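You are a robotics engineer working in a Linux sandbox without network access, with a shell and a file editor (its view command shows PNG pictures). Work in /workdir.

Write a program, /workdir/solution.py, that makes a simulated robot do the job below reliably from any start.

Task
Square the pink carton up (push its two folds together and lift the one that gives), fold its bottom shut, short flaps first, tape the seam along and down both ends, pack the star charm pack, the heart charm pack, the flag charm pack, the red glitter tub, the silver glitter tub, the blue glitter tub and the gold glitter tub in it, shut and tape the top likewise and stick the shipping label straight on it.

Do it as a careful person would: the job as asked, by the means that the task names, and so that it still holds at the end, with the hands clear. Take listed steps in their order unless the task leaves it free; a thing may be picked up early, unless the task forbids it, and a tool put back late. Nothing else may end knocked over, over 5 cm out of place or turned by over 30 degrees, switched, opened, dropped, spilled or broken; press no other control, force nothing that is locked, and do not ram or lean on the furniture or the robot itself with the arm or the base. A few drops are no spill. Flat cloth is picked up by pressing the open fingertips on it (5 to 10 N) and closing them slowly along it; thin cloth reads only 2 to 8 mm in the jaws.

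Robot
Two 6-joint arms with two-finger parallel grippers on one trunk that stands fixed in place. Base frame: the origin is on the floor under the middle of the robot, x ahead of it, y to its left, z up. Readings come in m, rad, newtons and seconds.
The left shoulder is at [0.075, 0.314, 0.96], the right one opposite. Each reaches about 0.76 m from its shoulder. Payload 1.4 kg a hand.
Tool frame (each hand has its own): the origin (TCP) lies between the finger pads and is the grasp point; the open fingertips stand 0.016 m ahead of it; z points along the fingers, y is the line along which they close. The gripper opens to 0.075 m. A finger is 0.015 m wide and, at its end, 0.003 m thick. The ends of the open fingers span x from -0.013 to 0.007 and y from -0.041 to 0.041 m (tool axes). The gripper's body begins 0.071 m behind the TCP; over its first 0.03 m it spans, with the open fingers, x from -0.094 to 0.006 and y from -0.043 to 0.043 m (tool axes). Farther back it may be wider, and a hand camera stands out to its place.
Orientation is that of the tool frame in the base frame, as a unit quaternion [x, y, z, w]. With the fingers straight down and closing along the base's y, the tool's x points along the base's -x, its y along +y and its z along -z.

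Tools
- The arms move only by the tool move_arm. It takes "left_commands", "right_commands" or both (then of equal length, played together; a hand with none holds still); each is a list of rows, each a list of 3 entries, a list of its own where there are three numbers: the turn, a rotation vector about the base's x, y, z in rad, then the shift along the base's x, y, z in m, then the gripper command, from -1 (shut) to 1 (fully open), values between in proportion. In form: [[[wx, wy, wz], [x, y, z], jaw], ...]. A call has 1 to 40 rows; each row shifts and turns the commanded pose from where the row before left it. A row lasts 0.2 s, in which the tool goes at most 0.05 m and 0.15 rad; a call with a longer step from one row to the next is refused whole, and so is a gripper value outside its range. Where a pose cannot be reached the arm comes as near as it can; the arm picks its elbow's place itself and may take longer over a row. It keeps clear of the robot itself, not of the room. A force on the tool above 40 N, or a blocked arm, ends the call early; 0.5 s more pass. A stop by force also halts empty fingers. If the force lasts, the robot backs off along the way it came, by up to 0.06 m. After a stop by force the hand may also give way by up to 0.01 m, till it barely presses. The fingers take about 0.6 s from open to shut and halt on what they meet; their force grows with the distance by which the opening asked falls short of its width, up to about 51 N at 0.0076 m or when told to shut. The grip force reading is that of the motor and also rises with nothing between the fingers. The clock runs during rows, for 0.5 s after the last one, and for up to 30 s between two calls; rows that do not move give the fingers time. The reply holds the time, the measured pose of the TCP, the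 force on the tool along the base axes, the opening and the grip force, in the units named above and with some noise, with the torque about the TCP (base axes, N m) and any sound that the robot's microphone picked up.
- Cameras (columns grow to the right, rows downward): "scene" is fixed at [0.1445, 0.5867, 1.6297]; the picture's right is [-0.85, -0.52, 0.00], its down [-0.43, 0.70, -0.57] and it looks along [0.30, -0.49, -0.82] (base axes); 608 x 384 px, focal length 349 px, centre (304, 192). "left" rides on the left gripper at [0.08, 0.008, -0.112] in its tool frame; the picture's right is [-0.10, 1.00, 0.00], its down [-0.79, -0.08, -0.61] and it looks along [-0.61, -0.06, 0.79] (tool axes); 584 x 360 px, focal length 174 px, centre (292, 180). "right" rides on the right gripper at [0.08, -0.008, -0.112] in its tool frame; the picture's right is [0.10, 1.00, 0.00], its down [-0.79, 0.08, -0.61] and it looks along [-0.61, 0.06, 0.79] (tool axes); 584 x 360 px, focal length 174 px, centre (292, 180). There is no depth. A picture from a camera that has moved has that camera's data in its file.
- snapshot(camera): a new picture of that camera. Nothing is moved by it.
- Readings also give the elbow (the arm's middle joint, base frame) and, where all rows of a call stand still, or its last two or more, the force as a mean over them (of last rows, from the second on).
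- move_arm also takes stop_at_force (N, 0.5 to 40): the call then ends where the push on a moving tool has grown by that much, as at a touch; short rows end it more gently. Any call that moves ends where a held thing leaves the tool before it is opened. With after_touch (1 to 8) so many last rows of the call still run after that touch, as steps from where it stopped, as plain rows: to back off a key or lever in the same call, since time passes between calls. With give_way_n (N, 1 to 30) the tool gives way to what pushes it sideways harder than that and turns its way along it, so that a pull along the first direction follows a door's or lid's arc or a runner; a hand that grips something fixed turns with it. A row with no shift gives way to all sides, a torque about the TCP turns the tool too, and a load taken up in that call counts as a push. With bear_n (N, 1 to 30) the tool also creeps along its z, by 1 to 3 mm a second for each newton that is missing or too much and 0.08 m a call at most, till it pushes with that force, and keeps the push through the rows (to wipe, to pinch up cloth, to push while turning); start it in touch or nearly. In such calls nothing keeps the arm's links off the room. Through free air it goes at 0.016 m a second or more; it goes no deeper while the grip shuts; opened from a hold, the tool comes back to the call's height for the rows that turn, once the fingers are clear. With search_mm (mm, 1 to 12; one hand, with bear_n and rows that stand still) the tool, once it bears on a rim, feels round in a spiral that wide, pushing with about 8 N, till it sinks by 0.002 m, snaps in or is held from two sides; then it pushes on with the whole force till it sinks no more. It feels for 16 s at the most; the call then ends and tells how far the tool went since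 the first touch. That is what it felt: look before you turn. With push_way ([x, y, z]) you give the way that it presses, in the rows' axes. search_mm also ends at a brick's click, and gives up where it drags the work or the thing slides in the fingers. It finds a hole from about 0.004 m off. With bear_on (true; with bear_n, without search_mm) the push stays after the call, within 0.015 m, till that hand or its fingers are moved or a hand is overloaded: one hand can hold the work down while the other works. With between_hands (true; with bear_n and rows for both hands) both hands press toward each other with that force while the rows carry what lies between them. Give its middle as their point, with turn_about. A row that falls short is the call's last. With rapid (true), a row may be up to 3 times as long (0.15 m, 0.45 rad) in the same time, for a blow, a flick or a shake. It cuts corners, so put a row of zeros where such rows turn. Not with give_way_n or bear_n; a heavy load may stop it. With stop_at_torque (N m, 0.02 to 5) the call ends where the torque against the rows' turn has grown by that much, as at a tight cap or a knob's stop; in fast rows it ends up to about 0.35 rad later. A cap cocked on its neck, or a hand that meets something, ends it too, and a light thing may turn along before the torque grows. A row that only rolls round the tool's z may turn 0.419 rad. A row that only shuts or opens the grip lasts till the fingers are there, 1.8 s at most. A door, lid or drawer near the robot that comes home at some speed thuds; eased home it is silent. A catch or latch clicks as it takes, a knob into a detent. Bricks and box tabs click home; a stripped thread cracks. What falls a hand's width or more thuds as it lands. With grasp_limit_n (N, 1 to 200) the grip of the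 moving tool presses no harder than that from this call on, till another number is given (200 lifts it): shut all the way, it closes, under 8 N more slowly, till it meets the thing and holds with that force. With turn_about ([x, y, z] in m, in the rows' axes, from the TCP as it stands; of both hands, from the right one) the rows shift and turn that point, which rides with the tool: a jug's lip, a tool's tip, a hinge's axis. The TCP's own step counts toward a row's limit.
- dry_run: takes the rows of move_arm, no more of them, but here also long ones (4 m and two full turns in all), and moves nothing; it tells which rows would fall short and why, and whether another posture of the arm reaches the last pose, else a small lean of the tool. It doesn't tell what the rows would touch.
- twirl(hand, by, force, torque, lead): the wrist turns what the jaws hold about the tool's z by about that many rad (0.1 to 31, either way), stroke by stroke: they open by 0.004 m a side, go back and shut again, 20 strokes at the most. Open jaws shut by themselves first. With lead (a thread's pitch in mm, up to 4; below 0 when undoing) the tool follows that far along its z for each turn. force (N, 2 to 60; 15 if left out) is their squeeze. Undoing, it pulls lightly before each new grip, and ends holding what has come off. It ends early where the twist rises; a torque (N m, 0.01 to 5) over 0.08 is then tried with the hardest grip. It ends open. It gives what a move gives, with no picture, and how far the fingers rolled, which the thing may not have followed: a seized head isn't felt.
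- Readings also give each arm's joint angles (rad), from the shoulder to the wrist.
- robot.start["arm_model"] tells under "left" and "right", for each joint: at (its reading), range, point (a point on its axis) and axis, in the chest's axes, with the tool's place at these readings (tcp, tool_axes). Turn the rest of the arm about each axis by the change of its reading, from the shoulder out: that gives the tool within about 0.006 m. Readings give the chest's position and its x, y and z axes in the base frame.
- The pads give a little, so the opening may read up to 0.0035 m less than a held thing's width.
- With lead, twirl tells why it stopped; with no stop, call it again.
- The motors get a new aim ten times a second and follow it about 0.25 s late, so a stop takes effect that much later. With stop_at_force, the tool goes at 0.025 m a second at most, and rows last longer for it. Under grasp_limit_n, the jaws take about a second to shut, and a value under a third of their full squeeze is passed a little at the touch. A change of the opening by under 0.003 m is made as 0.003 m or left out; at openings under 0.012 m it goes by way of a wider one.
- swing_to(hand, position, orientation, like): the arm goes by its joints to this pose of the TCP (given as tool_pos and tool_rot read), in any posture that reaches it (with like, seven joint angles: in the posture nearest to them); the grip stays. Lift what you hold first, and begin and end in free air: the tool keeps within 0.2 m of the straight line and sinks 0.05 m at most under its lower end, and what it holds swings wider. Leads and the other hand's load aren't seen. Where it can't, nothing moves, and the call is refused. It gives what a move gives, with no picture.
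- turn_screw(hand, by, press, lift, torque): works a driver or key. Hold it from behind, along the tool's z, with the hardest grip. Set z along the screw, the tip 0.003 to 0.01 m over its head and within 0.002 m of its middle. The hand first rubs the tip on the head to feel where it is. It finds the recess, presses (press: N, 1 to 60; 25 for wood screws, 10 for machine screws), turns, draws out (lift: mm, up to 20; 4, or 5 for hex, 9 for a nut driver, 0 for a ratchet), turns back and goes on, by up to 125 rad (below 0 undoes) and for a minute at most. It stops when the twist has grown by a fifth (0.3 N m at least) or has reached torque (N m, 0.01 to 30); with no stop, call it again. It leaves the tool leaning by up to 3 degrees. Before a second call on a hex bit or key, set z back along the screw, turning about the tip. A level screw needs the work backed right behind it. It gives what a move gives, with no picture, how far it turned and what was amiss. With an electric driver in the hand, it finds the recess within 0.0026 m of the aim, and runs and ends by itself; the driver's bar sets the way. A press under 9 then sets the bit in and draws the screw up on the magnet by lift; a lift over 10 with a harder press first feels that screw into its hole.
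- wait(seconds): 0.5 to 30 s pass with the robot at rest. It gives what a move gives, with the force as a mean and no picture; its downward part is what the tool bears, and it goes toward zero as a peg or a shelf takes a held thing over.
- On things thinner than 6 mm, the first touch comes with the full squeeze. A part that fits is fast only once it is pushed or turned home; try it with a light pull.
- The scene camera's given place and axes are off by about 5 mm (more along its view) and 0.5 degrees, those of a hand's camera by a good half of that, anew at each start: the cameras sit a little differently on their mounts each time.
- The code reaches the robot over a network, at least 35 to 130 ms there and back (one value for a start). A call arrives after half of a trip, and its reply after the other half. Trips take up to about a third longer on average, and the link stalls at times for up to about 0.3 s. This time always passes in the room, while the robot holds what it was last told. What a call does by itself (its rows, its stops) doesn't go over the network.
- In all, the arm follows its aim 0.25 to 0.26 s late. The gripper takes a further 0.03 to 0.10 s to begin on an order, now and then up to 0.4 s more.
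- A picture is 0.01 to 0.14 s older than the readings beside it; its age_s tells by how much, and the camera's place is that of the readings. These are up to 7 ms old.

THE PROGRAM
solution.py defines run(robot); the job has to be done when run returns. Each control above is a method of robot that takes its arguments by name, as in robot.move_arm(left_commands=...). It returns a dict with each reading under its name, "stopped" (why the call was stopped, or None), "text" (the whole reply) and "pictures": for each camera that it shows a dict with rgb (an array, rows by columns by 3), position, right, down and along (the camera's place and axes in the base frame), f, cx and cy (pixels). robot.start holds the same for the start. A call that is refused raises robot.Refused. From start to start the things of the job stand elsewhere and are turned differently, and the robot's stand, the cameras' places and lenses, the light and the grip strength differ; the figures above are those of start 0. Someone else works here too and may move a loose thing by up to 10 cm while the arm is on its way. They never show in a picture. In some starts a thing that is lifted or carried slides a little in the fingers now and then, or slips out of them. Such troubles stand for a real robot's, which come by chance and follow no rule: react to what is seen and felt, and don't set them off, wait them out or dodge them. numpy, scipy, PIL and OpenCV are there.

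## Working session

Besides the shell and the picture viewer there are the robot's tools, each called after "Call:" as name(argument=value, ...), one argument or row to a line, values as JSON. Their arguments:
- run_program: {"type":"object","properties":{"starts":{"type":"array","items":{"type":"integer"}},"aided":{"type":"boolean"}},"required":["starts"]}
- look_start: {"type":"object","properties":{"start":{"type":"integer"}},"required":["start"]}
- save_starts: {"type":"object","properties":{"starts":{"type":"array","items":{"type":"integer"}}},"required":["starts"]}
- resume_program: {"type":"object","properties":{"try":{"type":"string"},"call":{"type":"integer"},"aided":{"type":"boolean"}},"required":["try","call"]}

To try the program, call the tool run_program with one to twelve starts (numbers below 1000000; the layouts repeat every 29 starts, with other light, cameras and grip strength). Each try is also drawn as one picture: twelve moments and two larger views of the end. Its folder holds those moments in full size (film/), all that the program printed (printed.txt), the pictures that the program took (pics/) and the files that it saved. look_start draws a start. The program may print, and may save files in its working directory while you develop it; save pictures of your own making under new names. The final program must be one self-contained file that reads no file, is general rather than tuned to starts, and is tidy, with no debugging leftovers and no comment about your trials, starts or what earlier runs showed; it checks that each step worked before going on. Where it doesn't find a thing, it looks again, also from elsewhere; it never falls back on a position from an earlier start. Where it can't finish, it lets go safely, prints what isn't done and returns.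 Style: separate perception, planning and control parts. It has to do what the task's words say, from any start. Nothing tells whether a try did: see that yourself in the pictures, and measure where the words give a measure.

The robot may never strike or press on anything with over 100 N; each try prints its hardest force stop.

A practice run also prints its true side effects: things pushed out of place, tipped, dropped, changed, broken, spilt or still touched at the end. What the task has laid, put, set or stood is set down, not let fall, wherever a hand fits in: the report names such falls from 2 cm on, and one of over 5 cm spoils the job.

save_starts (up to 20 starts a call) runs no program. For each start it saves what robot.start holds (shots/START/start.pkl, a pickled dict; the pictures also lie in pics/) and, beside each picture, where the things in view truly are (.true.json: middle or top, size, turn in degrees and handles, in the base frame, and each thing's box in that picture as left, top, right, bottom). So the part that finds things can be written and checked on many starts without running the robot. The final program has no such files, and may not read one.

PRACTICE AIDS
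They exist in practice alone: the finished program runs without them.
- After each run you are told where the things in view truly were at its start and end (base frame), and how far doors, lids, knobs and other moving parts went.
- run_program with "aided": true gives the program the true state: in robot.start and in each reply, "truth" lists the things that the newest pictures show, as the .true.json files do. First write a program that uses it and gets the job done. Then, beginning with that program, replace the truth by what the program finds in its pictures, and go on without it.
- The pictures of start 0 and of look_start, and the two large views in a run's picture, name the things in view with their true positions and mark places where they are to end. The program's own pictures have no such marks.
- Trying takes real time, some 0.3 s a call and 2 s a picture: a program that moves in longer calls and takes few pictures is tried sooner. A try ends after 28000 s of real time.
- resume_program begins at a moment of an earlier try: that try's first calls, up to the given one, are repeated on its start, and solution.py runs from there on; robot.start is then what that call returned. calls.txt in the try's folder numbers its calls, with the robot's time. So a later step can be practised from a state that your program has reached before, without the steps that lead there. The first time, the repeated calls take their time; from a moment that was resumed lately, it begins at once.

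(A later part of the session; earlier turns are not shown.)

View /workdir/runs/053_start10/film.png

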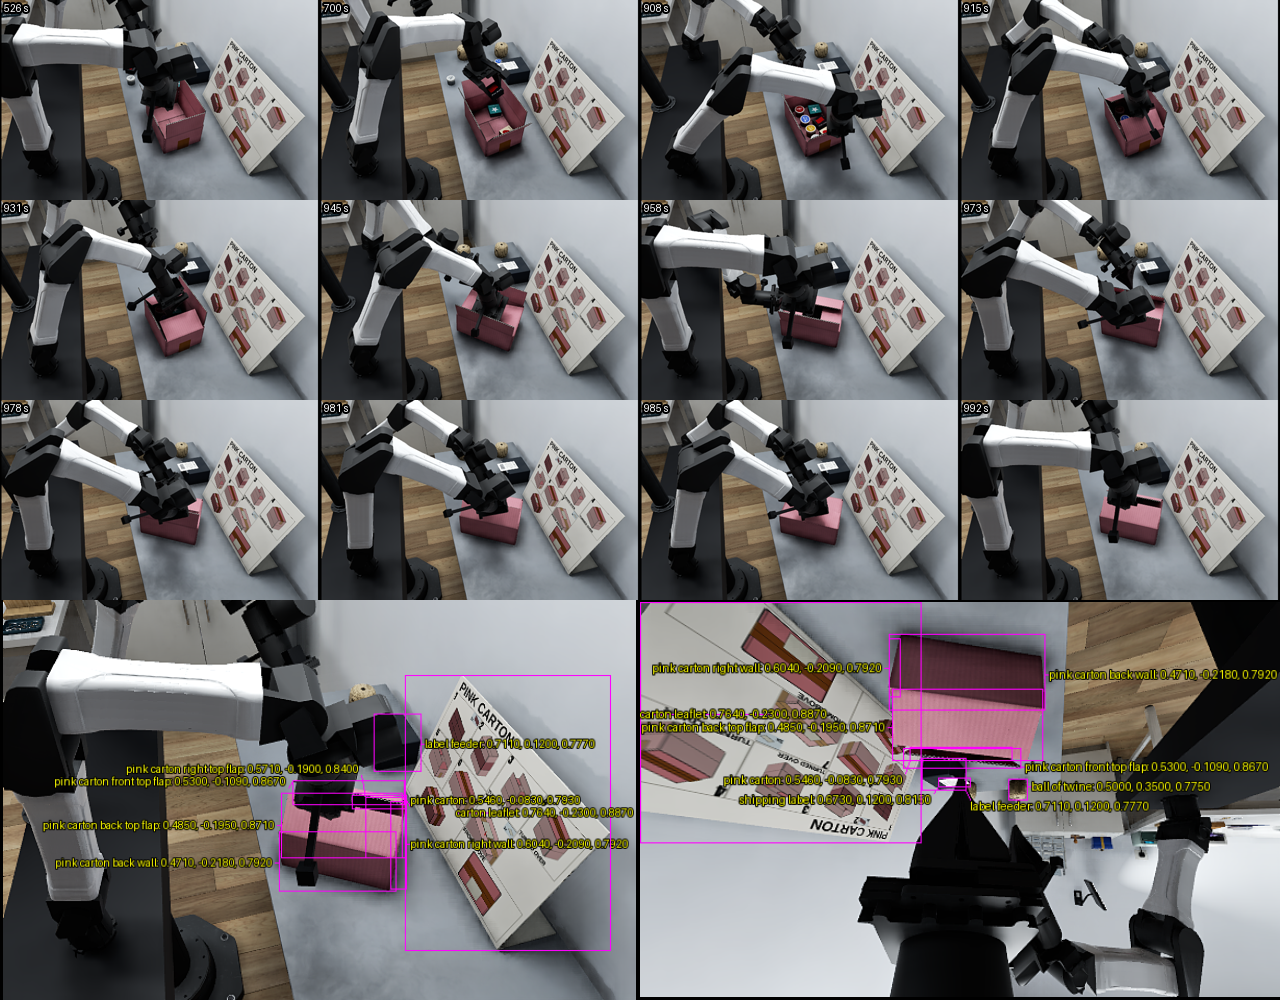

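```bash
cd /workdir; cat prog/g_rig.py prog/h_eyes.py prog/j_folds.py prog/k_tape.py prog/l_turn.py
```

```text
from f_poses import *
from scipy.spatial.transform import Rotation

# ---------------------------------------------------------------------------------------------------------------------
# Control: the two soft arms, moved by true poses and by the forces they are to exert
# ---------------------------------------------------------------------------------------------------------------------

NO_PUSH = np.zeros(3)
OPEN, SHUT = 1.0, -1.0


class Trouble(Exception):
    """A step did not work."""


def expect(condition, complaint):
    if not condition:
        raise Trouble(complaint)


def read_pose(reply, hand):
    return frame(reply[hand + "_tool_pos"], Rotation.from_quat(reply[hand + "_tool_rot"]).as_matrix())


def jaw_for(opening):
    return float(np.clip(opening / 0.0375 - 1, -1, 1))


class Hand:
    """What one hand is told to do: its true pose (aim), its jaw and its push; `sent` is the pose the robot holds."""

    def __init__(self, bias, read, opening):
        self.arm, self.bias, self.trim = bias.arm, bias, np.zeros(6)
        self.aim, self.sent, self.jaw, self.push = bias.true(read), read, jaw_for(opening), NO_PUSH
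        self.lapsed, self.adrift = None, True
        self.carry()

    def carry(self, load=(), weight=0.0, balance=TIP, point=TIP):
        """Declares the spheres round a load, its weight, its centre of mass and the point that pushes."""
        self.load, self.weight, self.balance, self.point = load, weight, balance, point

    def effort(self, T, push):
        """The joint torques that bear the load and exert the push."""
        if not self.weight and not push.any():
            return np.zeros(6)
        q = self.arm.solve(T)[0]
        return self.arm.torques(q, self.point, push) + self.arm.torques(q, self.balance, self.weight * Z)

    def command(self, T, push):
        """The pose to send so that the soft, offset joints come to T under that effort."""
        return self.bias.read(T, self.trim + self.effort(T, push) * (1 / Arm.STIFFNESS + Arm.FLEX))

    def steps(self, rows):
        """The rows of move_arm that lead through the given absolute rows."""
        steps, self.lapsed = [], None
        for sent, self.jaw, self.aim, self.push in rows:
            distance, angle = gap(self.sent, sent)
            sent = blend(self.sent, sent, 1 / max(1, distance / 0.0499, angle / 0.1499))
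            steps.append([rotvec(sent[:3, :3] @ self.sent[:3, :3].T).tolist(),
                          (sent[:3, 3] - self.sent[:3, 3]).tolist(), float(self.jaw)])
            self.sent = sent
        return steps

    def states(self, legs):
        """The (pose, jaw, push) after each leg; a leg is a pose, a jaw value, a push or a tuple of these."""
        states = [(self.aim, self.jaw, self.push)]
        for leg in legs if isinstance(legs, list) else [legs]:
            parts = {np.ndim(part): part for part in (leg if isinstance(leg, tuple) else [leg])}
            pose, jaw, push = states[-1]
            states.append((parts.get(2, pose), parts.get(0, jaw), parts.get(1, NO_PUSH if 2 in parts else push)))
        return states


class Rig:
    """Moves the arms and takes pictures."""

    def __init__(self, robot, biases):
        self.robot, self.now, self.heard = robot, robot.start, ""
        self.hands = {name: Hand(biases[name], read_pose(self.now, name), self.opening(name)) for name in HANDS}

    def pose(self, name):
        hand = self.hands[name]
        return hand.bias.true(read_pose(self.now, name), -Arm.FLEX * hand.effort(hand.aim, hand.push))

    def aim(self, name):
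        return self.hands[name].aim

    def lag(self, name):
        return self.pose(name)[:3, 3] - self.aim(name)[:3, 3]

    def opening(self, name):
        return self.now[name + "_width"]

    def spheres(self, name, loaded=True):
        return spheres_at(name, self.aim(name), self.opening(name), self.hands[name].load if loaded else ())

    def set_biases(self, biases):
        for name, hand in self.hands.items():
            hand.aim, hand.bias = biases[name].true(hand.bias.read(hand.aim)), biases[name]

    def rows(self, plans, speed, turn):
        """Rows (sent pose, jaw, aim, push) for plans with equally many legs, which the hands run in step."""
        rows = {name: [] for name in plans}
        sent = {name: self.hands[name].sent for name in plans}
        for index in range(1, len(next(iter(plans.values())))):
            count, extra = 1, {}
            for name, states in plans.items():
                hand, (A, _, a), (B, _, b) = self.hands[name], states[index - 1], states[index]
                extra[name] = inv(hand.command(A, a)) @ sent[name]
                fine = [sent[name]] + [hand.command(blend(A, B, s), a + s * (b - a)) for s in (1 / 3, 2 / 3, 1)]
                distance, angle = 3 * np.max(list(map(gap, fine, fine[1:])), 0)
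                count = max(count, distance / 0.046, angle / 0.138, *(vec(*gap(A, B)) / vec(speed, turn) / 0.2))
            count = int(np.ceil(count - 1e-6))
            for name, states in plans.items():
                (A, _, a), (B, jaw, b) = states[index - 1], states[index]
                for s in np.arange(1, count + 1) / count:
                    T, push = blend(A, B, s), a + s * (b - a)
                    sent[name] = self.hands[name].command(T, push) @ blend(extra[name], np.eye(4), s)
                    rows[name].append((sent[name], jaw, T, push))
        return rows

    def move(self, legs, speed=0.23, turn=0.69, hold=0):
        """Runs the legs given for each hand, then `hold` rows at rest; raises Trouble if the robot ends them early."""
        plans = {name: self.hands[name].states(legs[name]) for name in legs}
        if len({len(states) for states in plans.values()}) == 1:
            rows = self.rows(plans, speed, turn)
        else:
            rows = {name: self.rows({name: states}, speed, turn)[name] for name, states in plans.items()}
        count = max(map(len, rows.values())) + hold
        self.play({name: own + own[-1:] * (count - len(own)) for name, own in rows.items()}, count)

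    def play(self, rows, count):
        first = 0
        while first < count:
            for name, hand in self.hands.items():
                if name not in rows and hand.lapsed is not None:
                    rows[name] = [hand.lapsed] * count
            commands = {name + "_commands": self.hands[name].steps(rows[name][first:first + 40]) for name in rows}
            self.now = self.robot.move_arm(**commands)
            self.heard += " " + str(self.now.get("heard", ""))
            why = self.now["stopped"] or next((key for key in self.now if "out of reach" in key), "")
            if not why:
                first += 40
                continue
            harmless = "left the tool" in why and not any(len(hand.load) for hand in self.hands.values())
            for name, hand in self.hands.items():
                if name not in rows:
                    hand.lapsed = (hand.sent, hand.jaw, hand.aim, hand.push)
                elif not harmless:
                    hand.aim, hand.push, hand.trim = self.pose(name), NO_PUSH, np.zeros(6)
                hand.sent, hand.adrift = read_pose(self.now, name), True
            if not harmless:
                raise Trouble("the arm was stopped: " + why)
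            row = re.search(r"row (\d+)", why)
            first = min(first + (int(row[1]) - 1 if row else 39), count - 1)

    def correct(self, *names, gain=0.8):
        """Leans the next commands against what the joints lag behind, up to a bounded effort."""
        for name in names:
            hand = self.hands[name]
            lag = hand.arm.solve(hand.aim)[0] - hand.arm.solve(self.pose(name))[0]
            hand.trim = np.clip(hand.trim + gain * lag, -Arm.EFFORT / Arm.STIFFNESS, Arm.EFFORT / Arm.STIFFNESS)

    def relax(self, *names):
        for name in names or HANDS:
            self.hands[name].trim = np.zeros(6)

    def track(self, legs, **pace):
        """Moves and then corrects the lag, so that a path of such moves is held under load."""
        self.move(legs, **pace)
        self.correct(*legs)

    def anchor(self, name):
        """In free air, makes the pose that the robot holds known again after a stop."""
        hand = self.hands[name]
        if hand.adrift:
            sent = hand.command(hand.aim, NO_PUSH)
            try:
                self.now = self.robot.swing_to(hand=name, position=sent[:3, 3].tolist(),
                                               orientation=Rotation.from_matrix(sent[:3, :3]).as_quat().tolist())
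            except self.robot.Refused:
                return
            hand.sent, hand.lapsed, hand.adrift = sent, None, bool(self.now["stopped"])

    def travel(self, goals, solids, jaw=None):
        """Takes one or both hands to poses in free air, round the solids and each other."""
        self.relax(*goals)
        legs = {}
        for name, goal in goals.items():
            hand, other = self.hands[name], OTHER[name]
            expect(hand.arm.solve(goal)[1] > 0, f"the {name} hand can't reach where it has to go")
            opening = self.opening(name) if jaw is None else (jaw + 1) * 0.0375
            obstacle = self.spheres(other) if other not in goals else None
            legs[name], _ = route(name, hand.aim, goal, solids, opening, hand.load, obstacle)
            if jaw is not None:
                legs[name][0] = (legs[name][0], jaw)
        self.move(legs, hold=1)
        for name in goals:
            self.anchor(name)

    def snapshot(self, camera):
        return self.robot.snapshot(camera=camera)["pictures"][camera]
from g_rig import *

# ---------------------------------------------------------------------------------------------------------------------
# Looking: moving the cameras to where they can see, and keeping the scene up to date
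# ---------------------------------------------------------------------------------------------------------------------

GOODS_AREA, LABEL_AREA, GUN_AREA = ((0.22, -0.35), (0.8, 0.45)), ((0.45, -0.2), (0.85, 0.35)), ((0.25, -0.85), (0.78, -0.25))


class Eyes:
    def __init__(self, rig, optics):
        self.rig, self.optics, self.scene = rig, optics, None

    def view(self, camera, hide_loads=True):
        arms = np.vstack([self.rig.spheres(hand, hide_loads) for hand in HANDS if hand != camera])
        return self.optics.view(camera, self.rig.snapshot(camera), self.rig.opening(camera) if camera in HANDS else 0, arms)

    def tour(self, hand, poses, solids):
        views = []
        for T in poses:
            self.rig.travel({hand: T}, solids, OPEN)
            views.append(self.view(hand))
        self.rig.travel({hand: REST[hand]}, solids)
        return views

    def survey(self):
        """Calibrates the arms on the flat carton and finds everything."""
        self.rig.travel(REST, UNSURVEYED, OPEN)
        views = [self.view("scene")]
        for hand, above in zip(HANDS, (OVER_GOODS, OVER_GUN)):
            views += self.tour(hand, [ARMS[hand].pose(vec(*q)) for q in CALIBRATION[hand]] + above, UNSURVEYED)
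        guess = search_carton(views[:1], Carton(vec(0.45, -0.18), -90, 88, standing=False), 0.18, 30)
        carton, agreement = self.optics.calibrate(views, fit_carton(views[:1], guess, 0, 0)[0])
        expect(agreement > 0.7, "the flat carton is not found")
        self.rig.set_biases(self.optics.biases)
        gun, score = find_gun(views, *GUN_AREA)
        expect(score > 0.5, "the tape gun is not found")
        label, score = find_thing(views, LABEL, *LABEL_AREA)
        expect(score > 0.5, "the shipping label is not found")
        goods = find_goods(views, GOODS, *GOODS_AREA, [label.place])
        known = [carton.solid(), *Gun.solids(gun), *feeder(label), *(thing.solid() for thing in goods.values())]
        front, clutter = survey_table(views, known)
        self.scene = Scene(carton, goods, gun, label, front, clutter + feeder(label))
        return self.scene

    def carton(self, guess, hands=HANDS, lean=6.0, loose=()):
        """Looks at the carton with the fixed camera and from the given hands, which go to where they see it well.

        `loose` names the flaps whose angles are to be measured.
        """
        scene = self.scene
        scene.carton = guess
        self.rig.travel({hand: vantage(hand, guess, scene.solids()) for hand in hands}, scene.solids())
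        views = [self.view(camera) for camera in ("scene", *hands)]
        doubts = [12 if side in loose else 2 for side in SIDES]
        carton, fit = fit_carton(views, guess, lean, doubts)
        if fit.agreement < 0.75:
            other = fit_carton(views, search_carton(views, guess, 0.12, 30), lean, doubts)
            carton, fit = max((carton, fit), other, key=lambda found: found[1].count)
        for again in (True, False):
            fitted, carton = carton, carton.folded(**{side: flap_angle(views, carton, side) for side in loose})
            if not again or max(abs(np.subtract(carton.flaps, fitted.flaps))) < 9:
                break
            carton, fit = fit_carton(views, carton, lean, 2)
        expect(fit.agreement > 0.55, "the carton is not seen as it should be")
        scene.carton = carton
        return carton

    def glance(self, *hands):
        """The carton as seen from where the hands are now, or None if it isn't about where it was."""
        carton, fit = fit_carton([self.view(camera) for camera in ("scene", *hands)], self.scene.carton, 0, 3)
        return carton if fit.agreement > 0.5 else None

    def carton_stayed(self, *hands):
        carton = self.glance(*hands)
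        return carton is not None and np.linalg.norm(carton.place - self.scene.carton.place) < 0.012

    def goods(self, kinds):
        """Looks the table over for goods whose place is not known."""
        scene = self.scene
        for kind in kinds:
            scene.goods.pop(kind, None)
        self.rig.travel(REST, scene.solids())
        views = [self.view("scene")]
        for hand, poses in (("left", OVER_GOODS), ("right", [vantage("right", scene.carton, scene.solids())])):
            views += self.tour(hand, [T for T in poses if merit(hand, [T], scene.solids(), 0.075) > 0.5], scene.solids())
            for view in views:
                view.hide(scene.carton.parts(), margin=2)
            taken = [thing.place for thing in (scene.label, *scene.goods.values())]
            scene.goods.update(find_goods(views, [kind for kind in kinds if kind not in scene.goods], *GOODS_AREA, taken))
            if all(kind in scene.goods for kind in kinds):
                return
        raise Trouble("not all the goods are found")

    def thing(self, hand, thing):
        """A thing as a hand above it sees it, or None if it isn't there."""
        taken = [other.place for other in self.scene.goods.values() if other.kind != thing.kind]
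        seen, score = find_thing([self.view(hand)], thing.kind, thing.place - 0.02, thing.place + 0.02, taken)
        turn = wrap(seen.yaw - thing.yaw, thing.kind.symmetry) if thing.kind.symmetry else 0.0
< truncated lines 302-351 >
...he carton did not stay square")

    def stand(self):
        """Stands the lying carton up by a flap of the end that faces the robot."""
        rig, lying = self.rig, self.scene.carton
        before, around, bent = upper_flap_grip(lying)
        self.go({"left": REST["left"], "right": before}, OPEN)
        expect(self.eyes.carton_stayed("right"), "the carton has moved")
        rig.track({"right": around}, speed=0.1)
        rig.move({"right": [(blend(around, bent, 0.5), 0.0), (bent, SHUT)]}, speed=0.04)
        self.grip("right", SHUT, 0.0005, 0.008, "the carton's flap")
        rig.relax("right")
        goal = Carton(self.scene.bench(), PACKING if lying.floored else ACROSS, lying.lean, floored=lying.floored).folded(right=-20)
        raised, over, down = shifted(bent, 0.1 * Z), standing_grip(goal, 17, 0.03, 0.055), standing_grip(goal, 15, 0, 0.005)
        rig.move({"right": raised}, speed=0.12)
        rig.track({"right": [frame((raised[:3, 3] + over[:3, 3]) / 2 + [-0.03, 0, 0.04], pointing(0, 30, -10)), over]})
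        rig.move({"right": down}, speed=0.04, hold=1)
        self.let_go("right", 0.0, backed(down, 0.04))
        self.eyes.carton(goal, lean=12, loose=SIDES)

    def ramp_down(self, side):
        """Starts a short flap off, bearing on it so steeply that the open carton neither slides nor folds flat."""
        rig, carton = self.rig, self.scene.carton
        start = max(0.0, carton.angle(side))
        ready = shifted(ramping(carton, side, start), 0.012 * Z + 0.004 * hinge_axes(carton, side)[0])
        self.go({"right": shifted(ready, 0.015 * Z)}, SHUT)
        rig.track({"right": ready})
        for angle in (12, 24, 35, 44, 52):
            rig.move({"right": (ramping(carton, side, max(angle, start)), -4 * Z)})
            rig.correct("right", gain=0.5)
        rig.relax("right")
        rig.move({"right": [ramping(carton, side, 35, 0.002), shifted(ramping(carton, side, 20, 0.006), 0.03 * Z)]}, speed=0.12)
        self.eyes.carton(carton.folded(**{side: 28.0}), loose=SIDES)

    def fold_short_flaps(self):
        """Bends both short flaps far inward at once, so that they stay nearly shut."""
        rig, carton = self.rig, self.scene.carton
        if not carton.floored and min(carton.angle("near"), carton.angle("far")) < 18:
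            for side in ("far", "near"):
                self.go({"left": REST["left"]})
                self.ramp_down(side)
            carton = self.scene.carton
        starts = dict(zip(HANDS, (carton.angle("near"), carton.angle("far"))))
        self.go({hand: overbending(carton, hand, starts[hand], 0.035) for hand in HANDS}, SHUT)
        rig.track({hand: overbending(carton, hand, starts[hand], 0.012) for hand in HANDS})
        for angle in (-15, 0, 15, 30, 45, 60, 75, 90, 105, 120, 132, 140)[:-1 if carton.floored else None]:
            if angle > min(starts.values()):
                rig.track({hand: overbending(carton, hand, max(angle, starts[hand] + 5)) for hand in HANDS})
        rig.relax()
        rig.move({hand: [overbending(carton, hand, *at) for at in ((115, 0.002), (80, 0.006), (50, 0.02), (20, 0.03))] for hand in HANDS},
                 speed=0.12)
        carton = self.eyes.carton(carton.folded(near=73, far=73), loose=SIDES)
        expect(min(carton.angle("near"), carton.angle("far")) > 55, "a short flap sprang back")

    def spread(self):
        """Wedges the open right fingers between the short flaps, bears these down, and steers the carton to its slant."""
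        rig, carton = self.rig, self.scene.carton
        self.go({"right": between_flaps(carton, 0.085, 0.0, 25)}, 0.2)
        rig.track({"right": [between_flaps(carton, 0.035), between_flaps(carton, 0.012)]}, speed=0.1)
        rig.move({"right": [between_flaps(carton, 0.007), jaw_for(0.07)]}, hold=1)
        rig.move({"right": [(between_flaps(carton, -0.015), -8 * Z), (between_flaps(carton, -0.036), jaw_for(0.066), -6 * Z)]}, speed=0.04, hold=1)
        goal = replace(carton, place=self.scene.bench(), yaw=SLANT)
        rig.relax("right")
        rig.track({"right": [between_flaps(partway(carton, goal, s), -0.03) for s in np.linspace(0, 1, 5)]}, speed=0.07, turn=0.4)
        rig.move({"right": (between_flaps(goal, -0.036), -3 * Z)}, speed=0.05, hold=1)
        self.eyes.carton(goal.folded(near=105, far=105), ["left"])

    def start_long_flap(self):
        """Bends the left flap in over the short ones while these are held down; it then holds them by itself."""
        rig = self.rig
        self.spread()
        carton = self.scene.carton
        start = carton.angle("left")
        self.go({"left": flap_grip(carton, start, 0.06)}, 0.2)
        rig.track({"left": flap_grip(carton, start)}, speed=0.1)
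        rig.move({"left": flap_grip(carton, start)})
        self.grip("left", SHUT, 0.0005, 0.008, "the long flap")
        for angle in (15, 30, 45):
            rig.track({"left": flap_grip(carton, max(angle, start))})
        rig.relax("right")
        rig.move({"right": [0.0, 0.0, 0.0, between_flaps(carton, 0.03, -0.035, 20), between_flaps(carton, 0.09, -0.045, 25)]})
        self.go({"right": vantage("right", carton, self.scene.solids())})
        for angle in (58, 70):
            rig.track({"left": flap_grip(carton, angle)})
        rig.relax("left")
        rig.move({"left": flap_grip(carton, 36)})
        self.let_go("left", -0.3, flap_grip(carton, 36, 0.06))
        carton = self.eyes.carton(carton.folded(left=30, near=86, far=86), loose=HANDS)
        expect(carton.angle("left") > 22, "the long flap did not go in over the short ones")

    def fold_long_flaps(self):
        """Presses both long flaps shut at once, from opposite sides; they then stay half shut."""
        rig, carton = self.rig, self.scene.carton
        starts = {side: carton.angle(side) - 3 for side in HANDS}
        self.go({side: shifted(pressing(carton, side, starts[side], 0.035), 0.02 * Z) for side in HANDS}, SHUT)
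        rig.track({side: pressing(carton, side, starts[side], 0.012) for side in HANDS})
        for angles in ((38, -3), (48, 6), (60, 9), (74, 9), (86, 9), (93, 9)):
            rig.track({side: (pressing(carton, side, max(angle, starts[side])), flap_push(carton, side, angle, starts[side]))
                       for side, angle in zip(HANDS, angles)})
        for angle in (24, 40, 56, 70, 82, 93):
            push = flap_push(carton, "right", angle, starts["right"])
            rig.move({"left": (pressing(carton, "left", 93), -10 * Z - 0.6 * push * [1, 1, 0]),
                      "right": (pressing(carton, "right", max(angle, starts["right"])), push)})
            rig.correct("right")
        rig.relax()
        rig.move({side: [pressing(carton, side, *at) for at in ((70, 0.003), (48, 0.012), (35, 0.035))] for side in HANDS}, speed=0.1)
        carton = self.eyes.carton(carton.folded(left=42, right=42, near=88, far=88), loose=HANDS)
        expect(min(carton.angle("left"), carton.angle("right")) > 34, "a long flap sprang back")

    def hold_shut(self):
        """Shuts both long flaps with the left fingers, which stay on them."""
        rig, carton = self.rig, self.scene.carton
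        start = min(carton.angle("left"), carton.angle("right"))
        self.go({"left": astride(carton, start, 0.04)[0]}, OPEN)
        rig.track({"left": astride(carton, start, 0.008)[0]}, speed=0.1)
        for angle in (55, 68, 80, 91):
            pose, opening = astride(carton, angle)
            rig.track({"left": (pose, jaw_for(opening), -11 * ramp(angle, start, 90) * Z)}, speed=0.05)
        self.scene.carton = carton.folded(left=90, right=90, near=90, far=90)
from j_folds import *

# ---------------------------------------------------------------------------------------------------------------------
# Control: taping
# ---------------------------------------------------------------------------------------------------------------------


class Taper(Worker):
    """Tapes the seam of the end that is up: the right hand rolls the gun, the left one holds the carton."""

    FORCE = 5.5

    def __init__(self, rig, eyes, gunner, folder):
        super().__init__(rig, eyes)
        self.gunner, self.folder = gunner, folder

    def press(self, seam, station, force):
        self.rig.move({"right": (seam.gun(station) @ self.gunner.held, -force * seam.normal(station))}, speed=0.05)

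    def roll(self, seam, stations):
        """Leads the roller through stations with an even force, following the surface where it is flat."""
        rig, held = self.rig, self.gunner.held
        for station in stations:
            *_, slope, share = station
            for _ in range(3):
                self.press(seam, station, share * self.FORCE)
                if share == 1 and slope % 90:
                    break
                if share == 1:
                    expect(abs(seam.feel(station, rig.pose("right") @ inv(held))) < 0.025, "the roller lost the carton")
                    rig.hands["right"].aim = seam.gun(station) @ held
                rig.correct("right", gain=0.5 if share == 1 else 0.8)
                if share == 1 or np.linalg.norm(seam.miss(station, rig.pose("right") @ inv(held))) < 0.006:
                    break

    def prepare(self):
        scene, gunner = self.scene, self.gunner
        self.go({"left": vantage("left", scene.carton, scene.solids())})
        gunner.take_for_taping(scene.working_room())
        self.go({"right": Seam(scene.carton).gun(Seam.READY) @ gunner.held})
        gunner.gauge()
        self.eyes.carton(scene.carton, ["left"], lean=2)
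        self.folder.hold_shut()

    def start(self, seam):
        """Presses the tape's end on the far wall, harder and harder till it is heard to take."""
        rig, held = self.rig, self.gunner.held
        rig.track({"right": [seam.gun(Seam.READY) @ held, seam.gun(Seam.START, 0.015) @ held]}, speed=0.1)
        rig.move({"left": -14 * Z})
        rig.correct("right")
        rig.heard = ""
        for force in (3, 5.5, 7, 8.5, 10):
            self.press(seam, Seam.START, force)
            if force > 3 and "rip" in rig.heard:
                return
        raise Trouble("the tape doesn't take")

    def tape(self):
        rig, scene, gunner = self.rig, self.scene, self.gunner
        carton = scene.carton
        seam = Seam(carton)
        self.start(seam)
        self.roll(seam, [Seam.START] + Seam.RISE)
        rig.relax("left")
        rig.move({"left": [astride(carton, 90, 0.02)[0], (steadying(carton, 0.025), SHUT)]}, speed=0.12)
        rig.correct("left")
        rig.move({"left": [steadying(carton, 0.002), (steadying(carton), -14 * Z)]}, speed=0.05)
        rig.correct("left", gain=0.5)
        self.roll(seam, Seam.RUN + Seam.FALL)
        for last in Seam.CUT:
            self.roll(seam, [last])
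            if "snap" in rig.heard:
                break
        rig.relax()
        rig.move({"right": seam.gun(last, 0.02) @ gunner.held}, speed=0.06)
        rig.move({"left": steadying(carton, 0.05), "right": shifted(seam.gun(last, 0.03), 0.09 * Z) @ gunner.held}, speed=0.12)
        expect("snap" in rig.heard, "the tape was not cut")
        gunner.put(gunner.berth)
        self.eyes.carton(scene.carton, lean=2)
from k_tape import *

# ---------------------------------------------------------------------------------------------------------------------
# Control: turning the carton over
# ---------------------------------------------------------------------------------------------------------------------


class Turner(Worker):
    """Pinches the carton between both hands to turn it round on the table, and to lay it on its side."""

    FORCE, HANDOVER = 12.0, -57.0

    def close(self, pinch):
        rig, carton = self.rig, self.scene.carton
        ready = {hand: T for hand, (T, _) in pinch.poses(carton, 0.025).items()}
        self.go({hand: shifted(T, 0.05 * Z) for hand, T in ready.items()}, SHUT)
        expect(self.eyes.carton_stayed(*HANDS), "the carton has moved")
        rig.track(ready, speed=0.1)
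        rig.track({hand: T for hand, (T, _) in pinch.poses(carton, 0.006).items()}, speed=0.06)
        pinch.half += self.lead(pinch.poses(carton))

    def lead(self, *stages, down=0.0, speed=0.08):
        """Takes the pinch through stages; returns how much farther apart than planned each hand stays."""
        rig = self.rig
        rig.move({hand: [(stage[hand][0], -self.FORCE * stage[hand][1] - down * Z) for stage in stages] for hand in HANDS},
                 speed=speed, turn=0.5)
        wider = np.mean([rig.lag(hand) @ stages[-1][hand][1] for hand in HANDS])
        expect(abs(wider) < 0.014, "the carton has slipped from between the hands")
        for hand, (T, normal) in stages[-1].items():
            rig.hands[hand].aim = shifted(T, wider * normal)
        rig.correct(*HANDS, gain=0.6)
        return wider

    def part(self, stage):
        self.rig.relax()
        self.rig.move({hand: [shifted(T, 0.004 * normal), shifted(T, 0.03 * normal), shifted(T, 0.04 * normal + 0.06 * Z)]
                       for hand, (T, normal) in stage.items()}, speed=0.1)

    def drag(self, pinch, goal):
        carton = self.scene.carton
        for shares in ((0.15, 0.3), (0.5, 0.7), (0.85, 1.0)):
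            self.lead(*(pinch.poses(partway(carton, goal, s)) for s in shares), down=0.7)
        self.scene.carton = goal

    def swivel(self):
        """Turns the carton so far that the right hand can get at its farther end."""
        scene, pinch = self.scene, Pinch(ends=False)
        if scene.carton.yaw > self.HANDOVER + 6:
            self.close(pinch)
            self.drag(pinch, replace(scene.carton, place=scene.bench() - [0.01, 0], yaw=self.HANDOVER))
            self.part(pinch.poses(scene.carton))
            expect(self.eyes.carton(scene.carton, lean=2).yaw < self.HANDOVER + 6, "the carton did not turn")

    def lay_down(self):
        """Lays the carton on its side, with its open top toward the robot."""
        scene, pinch = self.scene, Pinch(ends=True)
        self.close(pinch)
        self.drag(pinch, replace(scene.carton, place=scene.bench(), yaw=ACROSS))
        carton, tilt = scene.carton, Pinch.CARRIED
        lying = Carton(vec(max(0.48, scene.front + 0.17), carton.place[1]), ACROSS, -carton.lean, standing=False, floored=True)
        foot = replace(carton, place=lying.place - (WALL / 2 + FLAP + SHORT / 2 + BOARD) * vec(-sin(ACROSS), cos(ACROSS)))
        self.lead(pinch.poses(carton, lift=0.025), speed=0.05)
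        for s in (1 / 3, 2 / 3, 1):
            self.lead(pinch.poses(partway(carton, foot, s), tilt=s * tilt, lift=0.018))
        self.lead(pinch.poses(foot, tilt=tilt), speed=0.04)
        for tilts in ((52, 58), (65, 72), (79, 85), (90,)):
            self.lead(*(pinch.poses(foot, tilt=tilt) for tilt in tilts), down=1.5, speed=0.05)
        self.part(pinch.poses(foot, tilt=90))
        self.eyes.carton(lying, lean=3)
```

```bash
cd /workdir; cat prog/b_things.py prog/d_finders.py prog/e_routes.py
```

```text
from a_geometry import *

# ---------------------------------------------------------------------------------------------------------------------
# Models of the robot's hands and of the things of the job
# ---------------------------------------------------------------------------------------------------------------------

TIP = vec(0.0, 0.0, 0.016)
TIP_CORNERS = block((-0.008, -0.003, 0.016), (0.007, 0.003, 0.016))[::2]
HAND_BALLS = np.array([*((x, y, -0.08, 0.027) for x in (-0.074, -0.016) for y in (-0.026, 0.026)), (-0.044, 0.0, -0.105, 0.045),
                       (-0.044, 0.0, -0.14, 0.043), (0.03, 0.0, -0.125, 0.022), (0.085, 0.0, -0.12, 0.028)])
FINGER_BALLS = np.array([(-0.002, -0.002, 0.009, 0.008), (-0.008, -0.005, -0.008, 0.014), (-0.02, -0.004, -0.03, 0.023),
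                         (-0.047, 0.001, -0.052, 0.02)])


def balls(hand, q, opening, load=()):
    """Spheres (x, y, z, radius) that wrap a forearm, its hand and what it carries."""
    _, elbow, pitch, centre, T = ARMS[hand].links(q)
    fingers = [(FINGER_BALLS + [0, opening / 2, 0, 0]) * [1, side, 1, 1] for side in (1, -1)]
    local = np.vstack([HAND_BALLS, *fingers, np.reshape(load, (-1, 4))])
    arm = [[*(elbow + s * (pitch - elbow)), 0.045] for s in np.linspace(0, 1, 5)] + [[*centre, 0.045]]
    return np.vstack([np.column_stack([apply(T, local[:, :3]), local[:, 3]]), arm])


def finger_parts(opening):
    """The two fingers as a camera sees them, each in two convex pieces, in the tool's frame."""
    def section(depth, thickness):
        return block((-0.008 - 0.93 * depth, 0.0006, 0.016 - depth), (0.004, thickness, 0.016 - depth))[::2]

    tip, middle, root = section(0, 0.003), section(0.025, 0.0077), section(0.062, 0.023)
    return [(np.vstack(ends) + Y * opening / 2) * [1, side, 1] for side in (1, -1) for ends in ((tip, middle), (middle, root))]


def hand_parts(opening):
    roots = [block((-0.07, opening / 2, -0.072), (0.0, opening / 2 + 0.024, -0.046)) * [1, side, 1] for side in (1, -1)]
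    body = [block((-0.094, -0.05, -0.095), (-0.004, 0.05, -0.062)), block((-0.075, -0.03, -0.15), (-0.01, 0.03, -0.09))]
    return finger_parts(opening) + roots + body


class Solid:
    """A box-shaped obstacle between two corners given in a frame."""

    def __init__(self, T, low, high):
        self.pose, self.back, self.low, self.high = T, inv(T), np.array(low, float), np.array(high, float)

    def corners(self):
        return apply(self.pose, block(self.low, self.high))

    def distance(self, points):
        p = apply(self.back, points)
        beyond = np.maximum(self.low - p, p - self.high)
        return np.linalg.norm(np.maximum(beyond, 0), axis=-1) + np.minimum(beyond.max(-1), 0)


LONG, SHORT, WALL, FLAP, BOARD, SLOT = 0.22, 0.15, 0.102, 0.076, 0.0037, 0.003
SIDES = ("left", "right", "near", "far")


@dataclass(frozen=True)
class Carton:
    """The carton. Its frame lies in the rim of the end being worked on, x along the long walls, z out of that end.

    Standing, that end is up and `place` is under its middle; lying, it faces the robot at a yaw of -90 and `place`
    is the middle of the lower wall. `lean` is how far the short walls are from square, nearly 90 when it is flat.
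    """

    place: tuple
    yaw: float
    lean: float = 0.0
    standing: bool = True
    floored: bool = False
    flaps: tuple = (0.0, 0.0, 0.0, 0.0)

    def folded(self, **angles):
        return replace(self, flaps=tuple(angles.get(side, angle) for side, angle in zip(SIDES, self.flaps)))

    def angle(self, side):
        return self.flaps[SIDES.index(side)]

    def across(self):
        return vec(sin(self.lean), cos(self.lean), 0)

    def depth(self):
        return WALL + (BOARD / 2 if self.floored else FLAP)

    def frame(self):
        if self.standing:
            return upright(self.place, self.yaw, TABLE + self.depth())
        lower = upright(self.place, self.yaw, TABLE + BOARD) @ frame(R=rot(X, 90))
        return lower @ frame(self.across() * SHORT / 2 + Z * WALL / 2)

    def hinge(self, side):
        """The frame of a wall's upper hinge in the carton's own: y out of the wall, z along the open flap."""
        sign = 1 if side in ("left", "far") else -1
        if side in ("left", "right"):
            return frame(sign * (self.across() * SHORT / 2 + BOARD / 2 * Y), axes(Z, y=sign * Y))
        normal = sign * np.cross(self.across(), Z)
        return frame(sign * LONG / 2 * X + BOARD / 2 * normal - 0.004 * Z, axes(Z, y=normal))

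    def flap(self, side, angle=None):
        """The frame of a flap folded inward by an angle: y out of its outer face, z from its hinge to its edge."""
        return self.frame() @ self.hinge(side) @ frame(R=rot(X, self.angle(side) if angle is None else angle))

    def parts(self):
        """The corners of the walls, of the flaps at the working end and of those at the other, four of each."""
        walls, upper, lower, whole = [], [], [], self.frame()
        for side, angle in zip(SIDES, self.flaps):
            hinge = whole @ self.hinge(side)
            half, height = (LONG / 2, WALL) if side in ("left", "right") else (SHORT / 2, WALL - 0.008)
            flap = block((SLOT - half, -BOARD / 2, 0), (half - SLOT, BOARD / 2, FLAP))
            walls.append(apply(hinge, block((-half, -BOARD / 2, -height), (half, BOARD / 2, 0))))
            upper.append(apply(hinge @ frame(R=rot(X, angle)), flap))
            lower.append(apply(hinge @ frame(-height * Z, rot(X, 90 if self.floored else 180)), flap))
        return walls + upper + lower

    def upper_face(self):
        """The faces that are up while the carton lies flat."""
        return [part[[2, 3, 6, 7]] for part in self.parts()[::2]]

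    def solid(self):
        """A box round the carton; a little wider where it stands open, as a hand may catch under a flap."""
        points = apply(inv(self.frame()), np.vstack(self.parts()))
        margin = vec(0.012, 0.012, 0) * (min(self.flaps) < -20)
        return Solid(self.frame(), points.min(0) - margin, points.max(0) + margin)


def disc(u, v):
    return np.hypot(u, v)


def square(u, v):
    return np.maximum(abs(u), abs(v))


def oblong(u, v):
    return np.maximum(abs(u) - 0.015, abs(v))


@dataclass(frozen=True)
class Kind:
    """A thing that is known by its top: its height, half its width, and rings (from, to, colour) round its middle."""

    name: str
    height: float
    half: float
    shape: object
    zones: tuple
    symmetry: float = 0.0


def pack(name, ground, emblem):
    zones = (-1, 0.008, emblem), (0.018, 0.0235, ground), (0.0235, 0.0265, "edge"), (0.027, 0.032, "not " + ground)
    return Kind(name + " charm pack", 0.026, 0.025, square, zones, 90.0)


def tub(name, lid):
    zones = (0.009, 0.015, lid), (0.017, 0.02, "pale"), (0.019, 0.022, "edge"), (0.023, 0.028, "not pale")
    return Kind(name + " glitter tub", 0.036, 0.02, disc, zones + ((0.021, 0.026, "not " + lid),))


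GOODS = (pack("star", "teal", "pale"), pack("heart", "cream", "red"), pack("flag", "charcoal", "red"),
         tub("red", "red"), tub("silver", "white"), tub("blue", "blue"), tub("gold", "yellow"))
LABEL = Kind("shipping label", 0.075, 0.045, oblong,
             ((-1, 0.022, "pale"), (0.025, 0.029, "white"), (0.0285, 0.0315, "edge"), (0.032, 0.038, "not pale")), 180.0)
ROLL = Kind("tape roll", 0.053, 0.051, disc, ((0.01, 0.027, "blue"), (0.036, 0.048, "orange"), (0.049, 0.053, "edge")))


@dataclass(frozen=True)
class Thing:
    kind: Kind
    place: np.ndarray
    yaw: float = 0.0

    def solid(self):
        half = self.kind.half
        return Solid(upright(self.place, self.yaw), (-half, -half, 0), (half, half, self.kind.height))


def feeder(label):
    """The box that holds the label out toward the robot, and the label's free end."""
    T = upright(label.place, wrap(label.yaw, 180))
    return [Solid(T, (-0.022, -0.053, 0), (0.1, 0.053, LABEL.height)), Solid(T, (-0.046, -0.031, 0.068), (0, 0.031, 0.08))]


class Gun:
    """The tape gun in its own frame: x from the handle toward the roller, z along the roll's axis, up as it lies."""

    HEIGHT, WEIGHT, WIDTH = TABLE + 0.029, 3.6, 0.023
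    HUB, ROLLER, BALANCE, HANDLE_Y = vec(0.038, 0.01, 0), vec(0.1435, -0.0525, 0), vec(0.03, 0, 0), -0.017
    BALLS = np.array([(0.036, 0.0115, 0, 0.058), (0.135, -0.045, 0, 0.034), (0.09, -0.02, 0, 0.04),
                      *[(x, -0.017, 0, 0.02) for x in (-0.05, -0.08, -0.11, -0.14)]])
    ROLL, CORE = drum(HUB, 0.054, -0.027, 0.023), drum(HUB, 0.0365, 0.0225, 0.023)
    HANDLE = np.vstack([block((-0.152, -0.017 - y, -z), (-0.024, -0.017 + y, z)) for y, z in ((0.011, 0.01), (0.005, 0.016))])

    @classmethod
    def parts(cls, G):
        return {"orange": [apply(G, cls.ROLL)], "blue": [apply(G, cls.CORE), apply(G, cls.HANDLE)]}

    @classmethod
    def spheres(cls, G):
        return np.column_stack([apply(G, cls.BALLS[:, :3]), cls.BALLS[:, 3]])

    @staticmethod
    def solids(G):
        return [Solid(G, (-0.016, -0.04, -0.029), (0.088, 0.063, 0.029)), Solid(G, (0.08, -0.063, -0.029), (0.154, 0, 0.029)),
                Solid(G, (-0.153, -0.029, -0.029), (0.0, -0.005, 0.017))]
from c_sight import *
from scipy.linalg import block_diag

# ---------------------------------------------------------------------------------------------------------------------
# Perception: calibrating the arms on the flat carton, and finding the things of the job
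# ---------------------------------------------------------------------------------------------------------------------


def spread(*deviations):
    return np.diag(np.hstack(deviations) ** 2)


class Optics:
    """Knows where the cameras truly are, and turns pictures into views."""

    # The readings are close to the truth in the middle of the work space; most of their error is in the wrist.
    MIDDLE = vec(0.05, 0.62, 1.52, 0.98, 1.53, 0.2)
    OFFSETS, OFFSET_SPREAD = vec(0, 0.009, 0.006, 0, 0, 0), vec(0.01, 0.007, 0.009, 0.045, 0.03, 0.045)

    def __init__(self, pictures, tools):
        self.given = {hand: inv(tools[hand]) @ camera_pose(pictures[hand]) for hand in HANDS}
        self.biases = {hand: self.bias(hand, np.r_[self.OFFSETS, np.zeros(9)]) for hand in HANDS}
        self.scene = np.eye(4)

    def bias(self, hand, values):
        arm = ARMS[hand]
        error = arm.pose(self.MIDDLE + values[:6] + arm.sag(self.MIDDLE))[:3, 3] - arm.pose(self.MIDDLE)[:3, 3]
        return Bias(arm, self.given[hand] @ twist(values[9:]), values[:6], values[6:9] - error)

    def view(self, camera, picture, opening, arms):
        """`arms` are spheres round those parts of the robot that may be in the way."""
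        view = View(camera, picture)
        self.place(view)
        view.hide_balls(arms)
        if camera in HANDS:
            view.hide(hand_parts(opening), view.pose @ inv(self.biases[camera].mount))
        return view

    def place(self, view):
        if view.camera in HANDS:
            bias = self.biases[view.camera]
            view.pose = bias.true(view.given @ inv(self.given[view.camera])) @ bias.mount
        else:
            view.pose = view.given @ self.scene

    def fit_mount(self, hand, views):
        """The camera's place on the tool, from the outline of the open fingers."""
        bare = [view.above_row(205) for view in views if view.camera == hand]
        fingers = {"black": finger_parts(0.075)}
        return fit_outline(lambda x: (fingers, [self.given[hand] @ twist(x)] * len(bare)), np.zeros(6),
                           spread([0.003] * 3, [0.004] * 3), bare, (14, 7, 3, 2), (1e-5, 1e-5))

    def calibrate(self, views, carton):
        """Fits the errors of both arms and all cameras to many views of the flat carton."""
        start = [*carton.place, np.radians(carton.yaw), *np.zeros(6)]
        priors = [spread(0.02, 0.02, 0.05, 0.005, 0.005, 0.008, [0.009] * 3)]
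        for hand in HANDS:
            mount = self.fit_mount(hand, views)
            start += [*self.OFFSETS, 0, 0, 0, *mount.values]
            priors += [spread(self.OFFSET_SPREAD, [0.0025] * 3), mount.covariance + spread([0.001] * 3, [0.005] * 3)]
        joints = {}
        for view in views:
            if view.camera in HANDS:
                q = ARMS[view.camera].solve(view.given @ inv(self.given[view.camera]))[0]
                joints[view] = q + ARMS[view.camera].sag(q)

        def model(x):
            self.biases = {hand: self.bias(hand, values) for hand, values in zip(HANDS, x[9:].reshape(2, 15))}
            self.scene, poses = twist(x[3:9]), []
            for view in views:
                bias = self.biases.get(view.camera)
                poses.append(shifted(bias.arm.pose(joints[view] + bias.offsets), bias.shift) @ bias.mount if bias
                             else view.given @ self.scene)
            return {"lit pink": replace(carton, place=x[:2], yaw=np.degrees(x[2])).upper_face()}, poses

        fit = fit_outline(model, np.array(start), block_diag(*priors), views, (30, 30, 20, 12, 7, 4, 3, 3))
        for view, pose in zip(views, model(fit.values)[1]):
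            view.pose = pose
        return replace(carton, place=fit.values[:2], yaw=np.degrees(fit.values[2])), fit.agreement


def find_thing(views, kind, low, high, taken=(), base=TABLE):
    """The best match for a kind of thing within an area, and its score."""
    def yaws(first, last, step):
        return np.arange(first, last, step) if kind.symmetry else [0.0]

    height, margin = base + kind.height, kind.half + 0.015
    plan = Plan(views, np.subtract(low, margin), np.add(high, margin), height, 0.002)
    place, yaw, _ = plan.match(kind.zones, kind.shape, yaws(-kind.symmetry / 2, kind.symmetry / 2, 9), taken)
    plan = Plan(views, place - margin - 0.025, place + margin + 0.025, height, 0.001)
    place, yaw, score = plan.match(kind.zones, kind.shape, yaws(yaw - 9, yaw + 10, 1.5), taken)
    return Thing(kind, place, yaw), score


def find_goods(views, kinds, low, high, taken):
    """Those of the goods that are found in an area; the silver tub comes last, as the other tubs' rims resemble it."""
    found = {}
    for kind in sorted(kinds, key=lambda kind: "silver" in kind.name):
        thing, score = find_thing(views, kind, low, high, taken + [other.place for other in found.values()])
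        if score > 0.62:
            found[kind] = thing
    return found


def search_carton(views, guess, span, turn):
    """The place and yaw, roughly, at which the carton's shape covers the most pink and the least else."""
    masks = []
    for view in views:
        pink = view.layer("pink")[0] * view.clear
        masks.append(cv2.resize(2 * pink - view.clear, None, fx=0.25, fy=0.25, interpolation=cv2.INTER_AREA) / (pink.sum() + 500))
    best = -np.inf, guess
    for yaw in guess.yaw + np.arange(-turn, turn + 1, 7.5):
        corners = np.vstack(replace(guess, yaw=yaw).parts())
        for shift in grid((-span, -span), (span + 0.001, span + 0.001), 0.0, 0.02).reshape(-1, 3):
            score = 0
            for view, mask in zip(views, masks):
                hull = cv2.convexHull((view.project(corners + shift).clip(-2e4, 2e4) * 4).astype(np.int32))
                score += mask[cv2.fillConvexPoly(np.zeros(mask.shape, np.uint8), hull, 1, shift=4) > 0].sum()
            if score > best[0]:
                best = score, replace(guess, place=guess.place + shift[:2], yaw=yaw)
    return best[1]


def fit_carton(views, guess, lean=6.0, flaps=15.0):
    """The carton that fits the pink outline best; lean and flaps tell how far those may be from the guess."""
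    def carton(x):
        return replace(guess, place=x[:2], yaw=np.degrees(x[2]), lean=np.degrees(x[3]), flaps=tuple(np.degrees(x[4:])))

    start = np.r_[guess.place, np.radians([guess.yaw, guess.lean, *guess.flaps])]
    prior = spread(0.02, 0.02, np.radians([8, lean, *np.broadcast_to(flaps, 4)]) + 1e-4)
    poses = [view.pose for view in views]
    fit = fit_outline(lambda x: ({"pink": carton(x).parts()}, poses), start, prior, views, (20, 14, 9, 6, 4, 3), (0.0015, 0.004))
    return carton(fit.values), fit


def flap_angle(views, carton, side):
    """The angle at which the edges of a flap, whose cut faces stand out pale, lie best on edges in the pictures."""
    half, angles = (LONG if side in HANDS else SHORT) / 2 - SLOT, np.arange(-45, 96, 1.5)
    edges = [(x, 0, FLAP) for x in np.linspace(0.004 - half, half - 0.004, 30)]
    edges += [(x, BOARD / 2, z) for x in (-half, half) for z in np.linspace(0.025, FLAP - 0.004, 8)]
    points, score = np.array([apply(carton.flap(side, angle), edges) for angle in angles]), 0
    for view in views:
        pixels = view.project(points)
        score = score + ((sample(view.edges(), pixels) - 0.3) * (sample(view.clear, pixels) > 0.99)).sum(1)
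    return angles[score.argmax()] - 2


def fit_gun(views, guess, held=False):
    """The gun's pose, from the outlines of its roll and handle; lying on the table it has but three freedoms."""
    prior = spread(0.008, 0.003, 0.008, 0.015, 0.08, 0.015) if held else spread(0.012, 0.012, 1e-4, 1e-4, 1e-4, 0.12)
    poses = [view.pose for view in views]
    fit = fit_outline(lambda x: (Gun.parts(guess @ twist(x)), poses), np.zeros(6), prior, views, (14, 9, 6, 4, 3))
    return guess @ twist(fit.values), fit


def find_gun(views, low, high):
    """The pose of the gun lying anywhere in an area, and the score of the match."""
    roll, score = find_thing(views, ROLL, low, high)
    plan = Plan(views, roll.place - 0.22, roll.place + 0.22, Gun.HEIGHT + 0.01, 0.003)
    handle = np.array([(x, Gun.HANDLE_Y, 0) for x in np.linspace(-0.14, -0.04, 12)])
    poses = [upright(roll.place, yaw, Gun.HEIGHT) @ frame(-Gun.HUB) for yaw in range(-180, 180, 2)]
    pixels = (np.array([apply(G, handle)[:, :2] for G in poses]) - plan.points[0, 0, :2]) / plan.step
    blue = sample(cv2.GaussianBlur(plan.layer("blue"), (0, 0), 2), pixels[..., ::-1]).mean(1)
    return fit_gun(views, poses[blue.argmax()])[0], min(score, 2 * blue.max())


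TABLE_AREA = (0.17, -0.95), (0.9, 0.6)


def survey_table(views, known):
    """The x of the table's front edge, and boxes round all that stands on it besides the known solids."""
    plan = Plan(views, *TABLE_AREA, TABLE, 0.004)
    wood = plan.layer("wood")[:, 70:-70].mean(1)
    front = plan.points[np.flatnonzero(wood[:80] > 0.5 * wood.max()).max(), 0, 0] + plan.step
    cover = np.minimum(plan.layer("not table"), Plan(views, *TABLE_AREA, TABLE + 0.05, plan.step).layer("not table"))
    taken = (cv2.blur(cover, (3, 3)) > 0.4) & (abs(plan.points[..., 0] - front - 0.225) < 0.205)
    for solid in known:
        taken &= solid.distance(plan.points) > 0.012 + min(0.06, 1.1 * (solid.corners()[:, 2].max() - TABLE))
    taken = cv2.morphologyEx(np.uint8(taken), cv2.MORPH_CLOSE, np.ones((3, 3)))
    count, labels = cv2.connectedComponents(cv2.morphologyEx(taken, cv2.MORPH_OPEN, np.ones((5, 5))))
    solids = []
    for blob in (plan.points[labels == label] for label in range(1, count)):
        low, size = blob.min(0), np.ptp(blob, axis=0)
        if size[1] > 0.3 and low[0] > front + 0.3:
            solids.append(Solid(frame(low, rot(Y, 18)), (0, 0, 0), (0.1, size[1], 0.31)))
        elif len(blob) > 80:
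            solids.append(Solid(frame(low), (0, 0, 0), size + 0.085 * Z))
    return front, solids
from d_finders import *

# ---------------------------------------------------------------------------------------------------------------------
# Planning: ways through free air
# ---------------------------------------------------------------------------------------------------------------------

TABLE_TOP = Solid(frame(), (0.1, -1.5, 0.0), (1.5, 1.5, TABLE))
STAND = [Solid(frame(), (-0.5, -0.5, 0.0), (0.165, 0.5, 0.89)), Solid(frame(), (-0.3, -0.37, 0.0), (0.04, 0.37, 1.04))]
FURNITURE = [TABLE_TOP, *STAND]
ROW_SHIFT, ROW_TURN = 0.041, 0.123


def clearance(own, solids, other=None):
    """The least room between spheres and the solids or another set of spheres."""
    least = min((solid.distance(own[:, :3]) - own[:, 3]).min() for solid in solids)
    if other is not None:
        apart = np.linalg.norm(own[:, None, :3] - other[:, :3], axis=2) - own[:, 3:] - other[:, 3]
        least = min(least, apart.min())
    return least


def route(hand, start, goal, solids, opening, load=(), other=None, margin=0.03):
    """Poses that lead from start to goal by the joints, with the arm raised as much as the obstacles ask for,
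    and how much of the wanted room is missing on the way."""
    arm = ARMS[hand]
    a, b = arm.solve(start)[0], arm.solve(goal)[0]

    def free(q):
        return clearance(balls(hand, q, opening, load), solids, other)

    s = np.linspace(0, 1, 33)
    first, last = min(margin, free(a) - 0.002), min(margin, free(b) - 0.002)
    wanted = np.minimum(np.interp(s, [0.05, 0.2], [first, margin]), np.interp(s, [0.8, 0.95], [margin, last]))
    missing, way = np.inf, None
    for rise, delay in [(0, 0)] + list(itertools.product((0.07, 0.14, 0.22, 0.32, 0.45, 0.6), (0, 0.2))):
        along = np.clip((s - delay) / (1 - 2 * delay), 0, 1)
        path = a + np.outer(along * along * (3 - 2 * along) if delay else along, b - a)
        path[:, 1] -= rise * np.sin(np.pi * s).clip(0) ** 0.7
        short = max(room - free(q) for room, q in zip(wanted, path))
        if short < missing - 0.002:
            missing, way = short, path
        if missing <= 0:
            break
    poses = [arm.pose(q) for q in way]
    length = np.cumsum([0] + [max(shift / ROW_SHIFT, turn / ROW_TURN) for shift, turn in map(gap, poses, poses[1:])])
    marks = np.linspace(0, length[-1], int(np.ceil(length[-1])) + 1)[1:-1]
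    return [arm.pose(vec(*(np.interp(mark, length, joint) for joint in way.T))) for mark in marks] + [goal], missing
```

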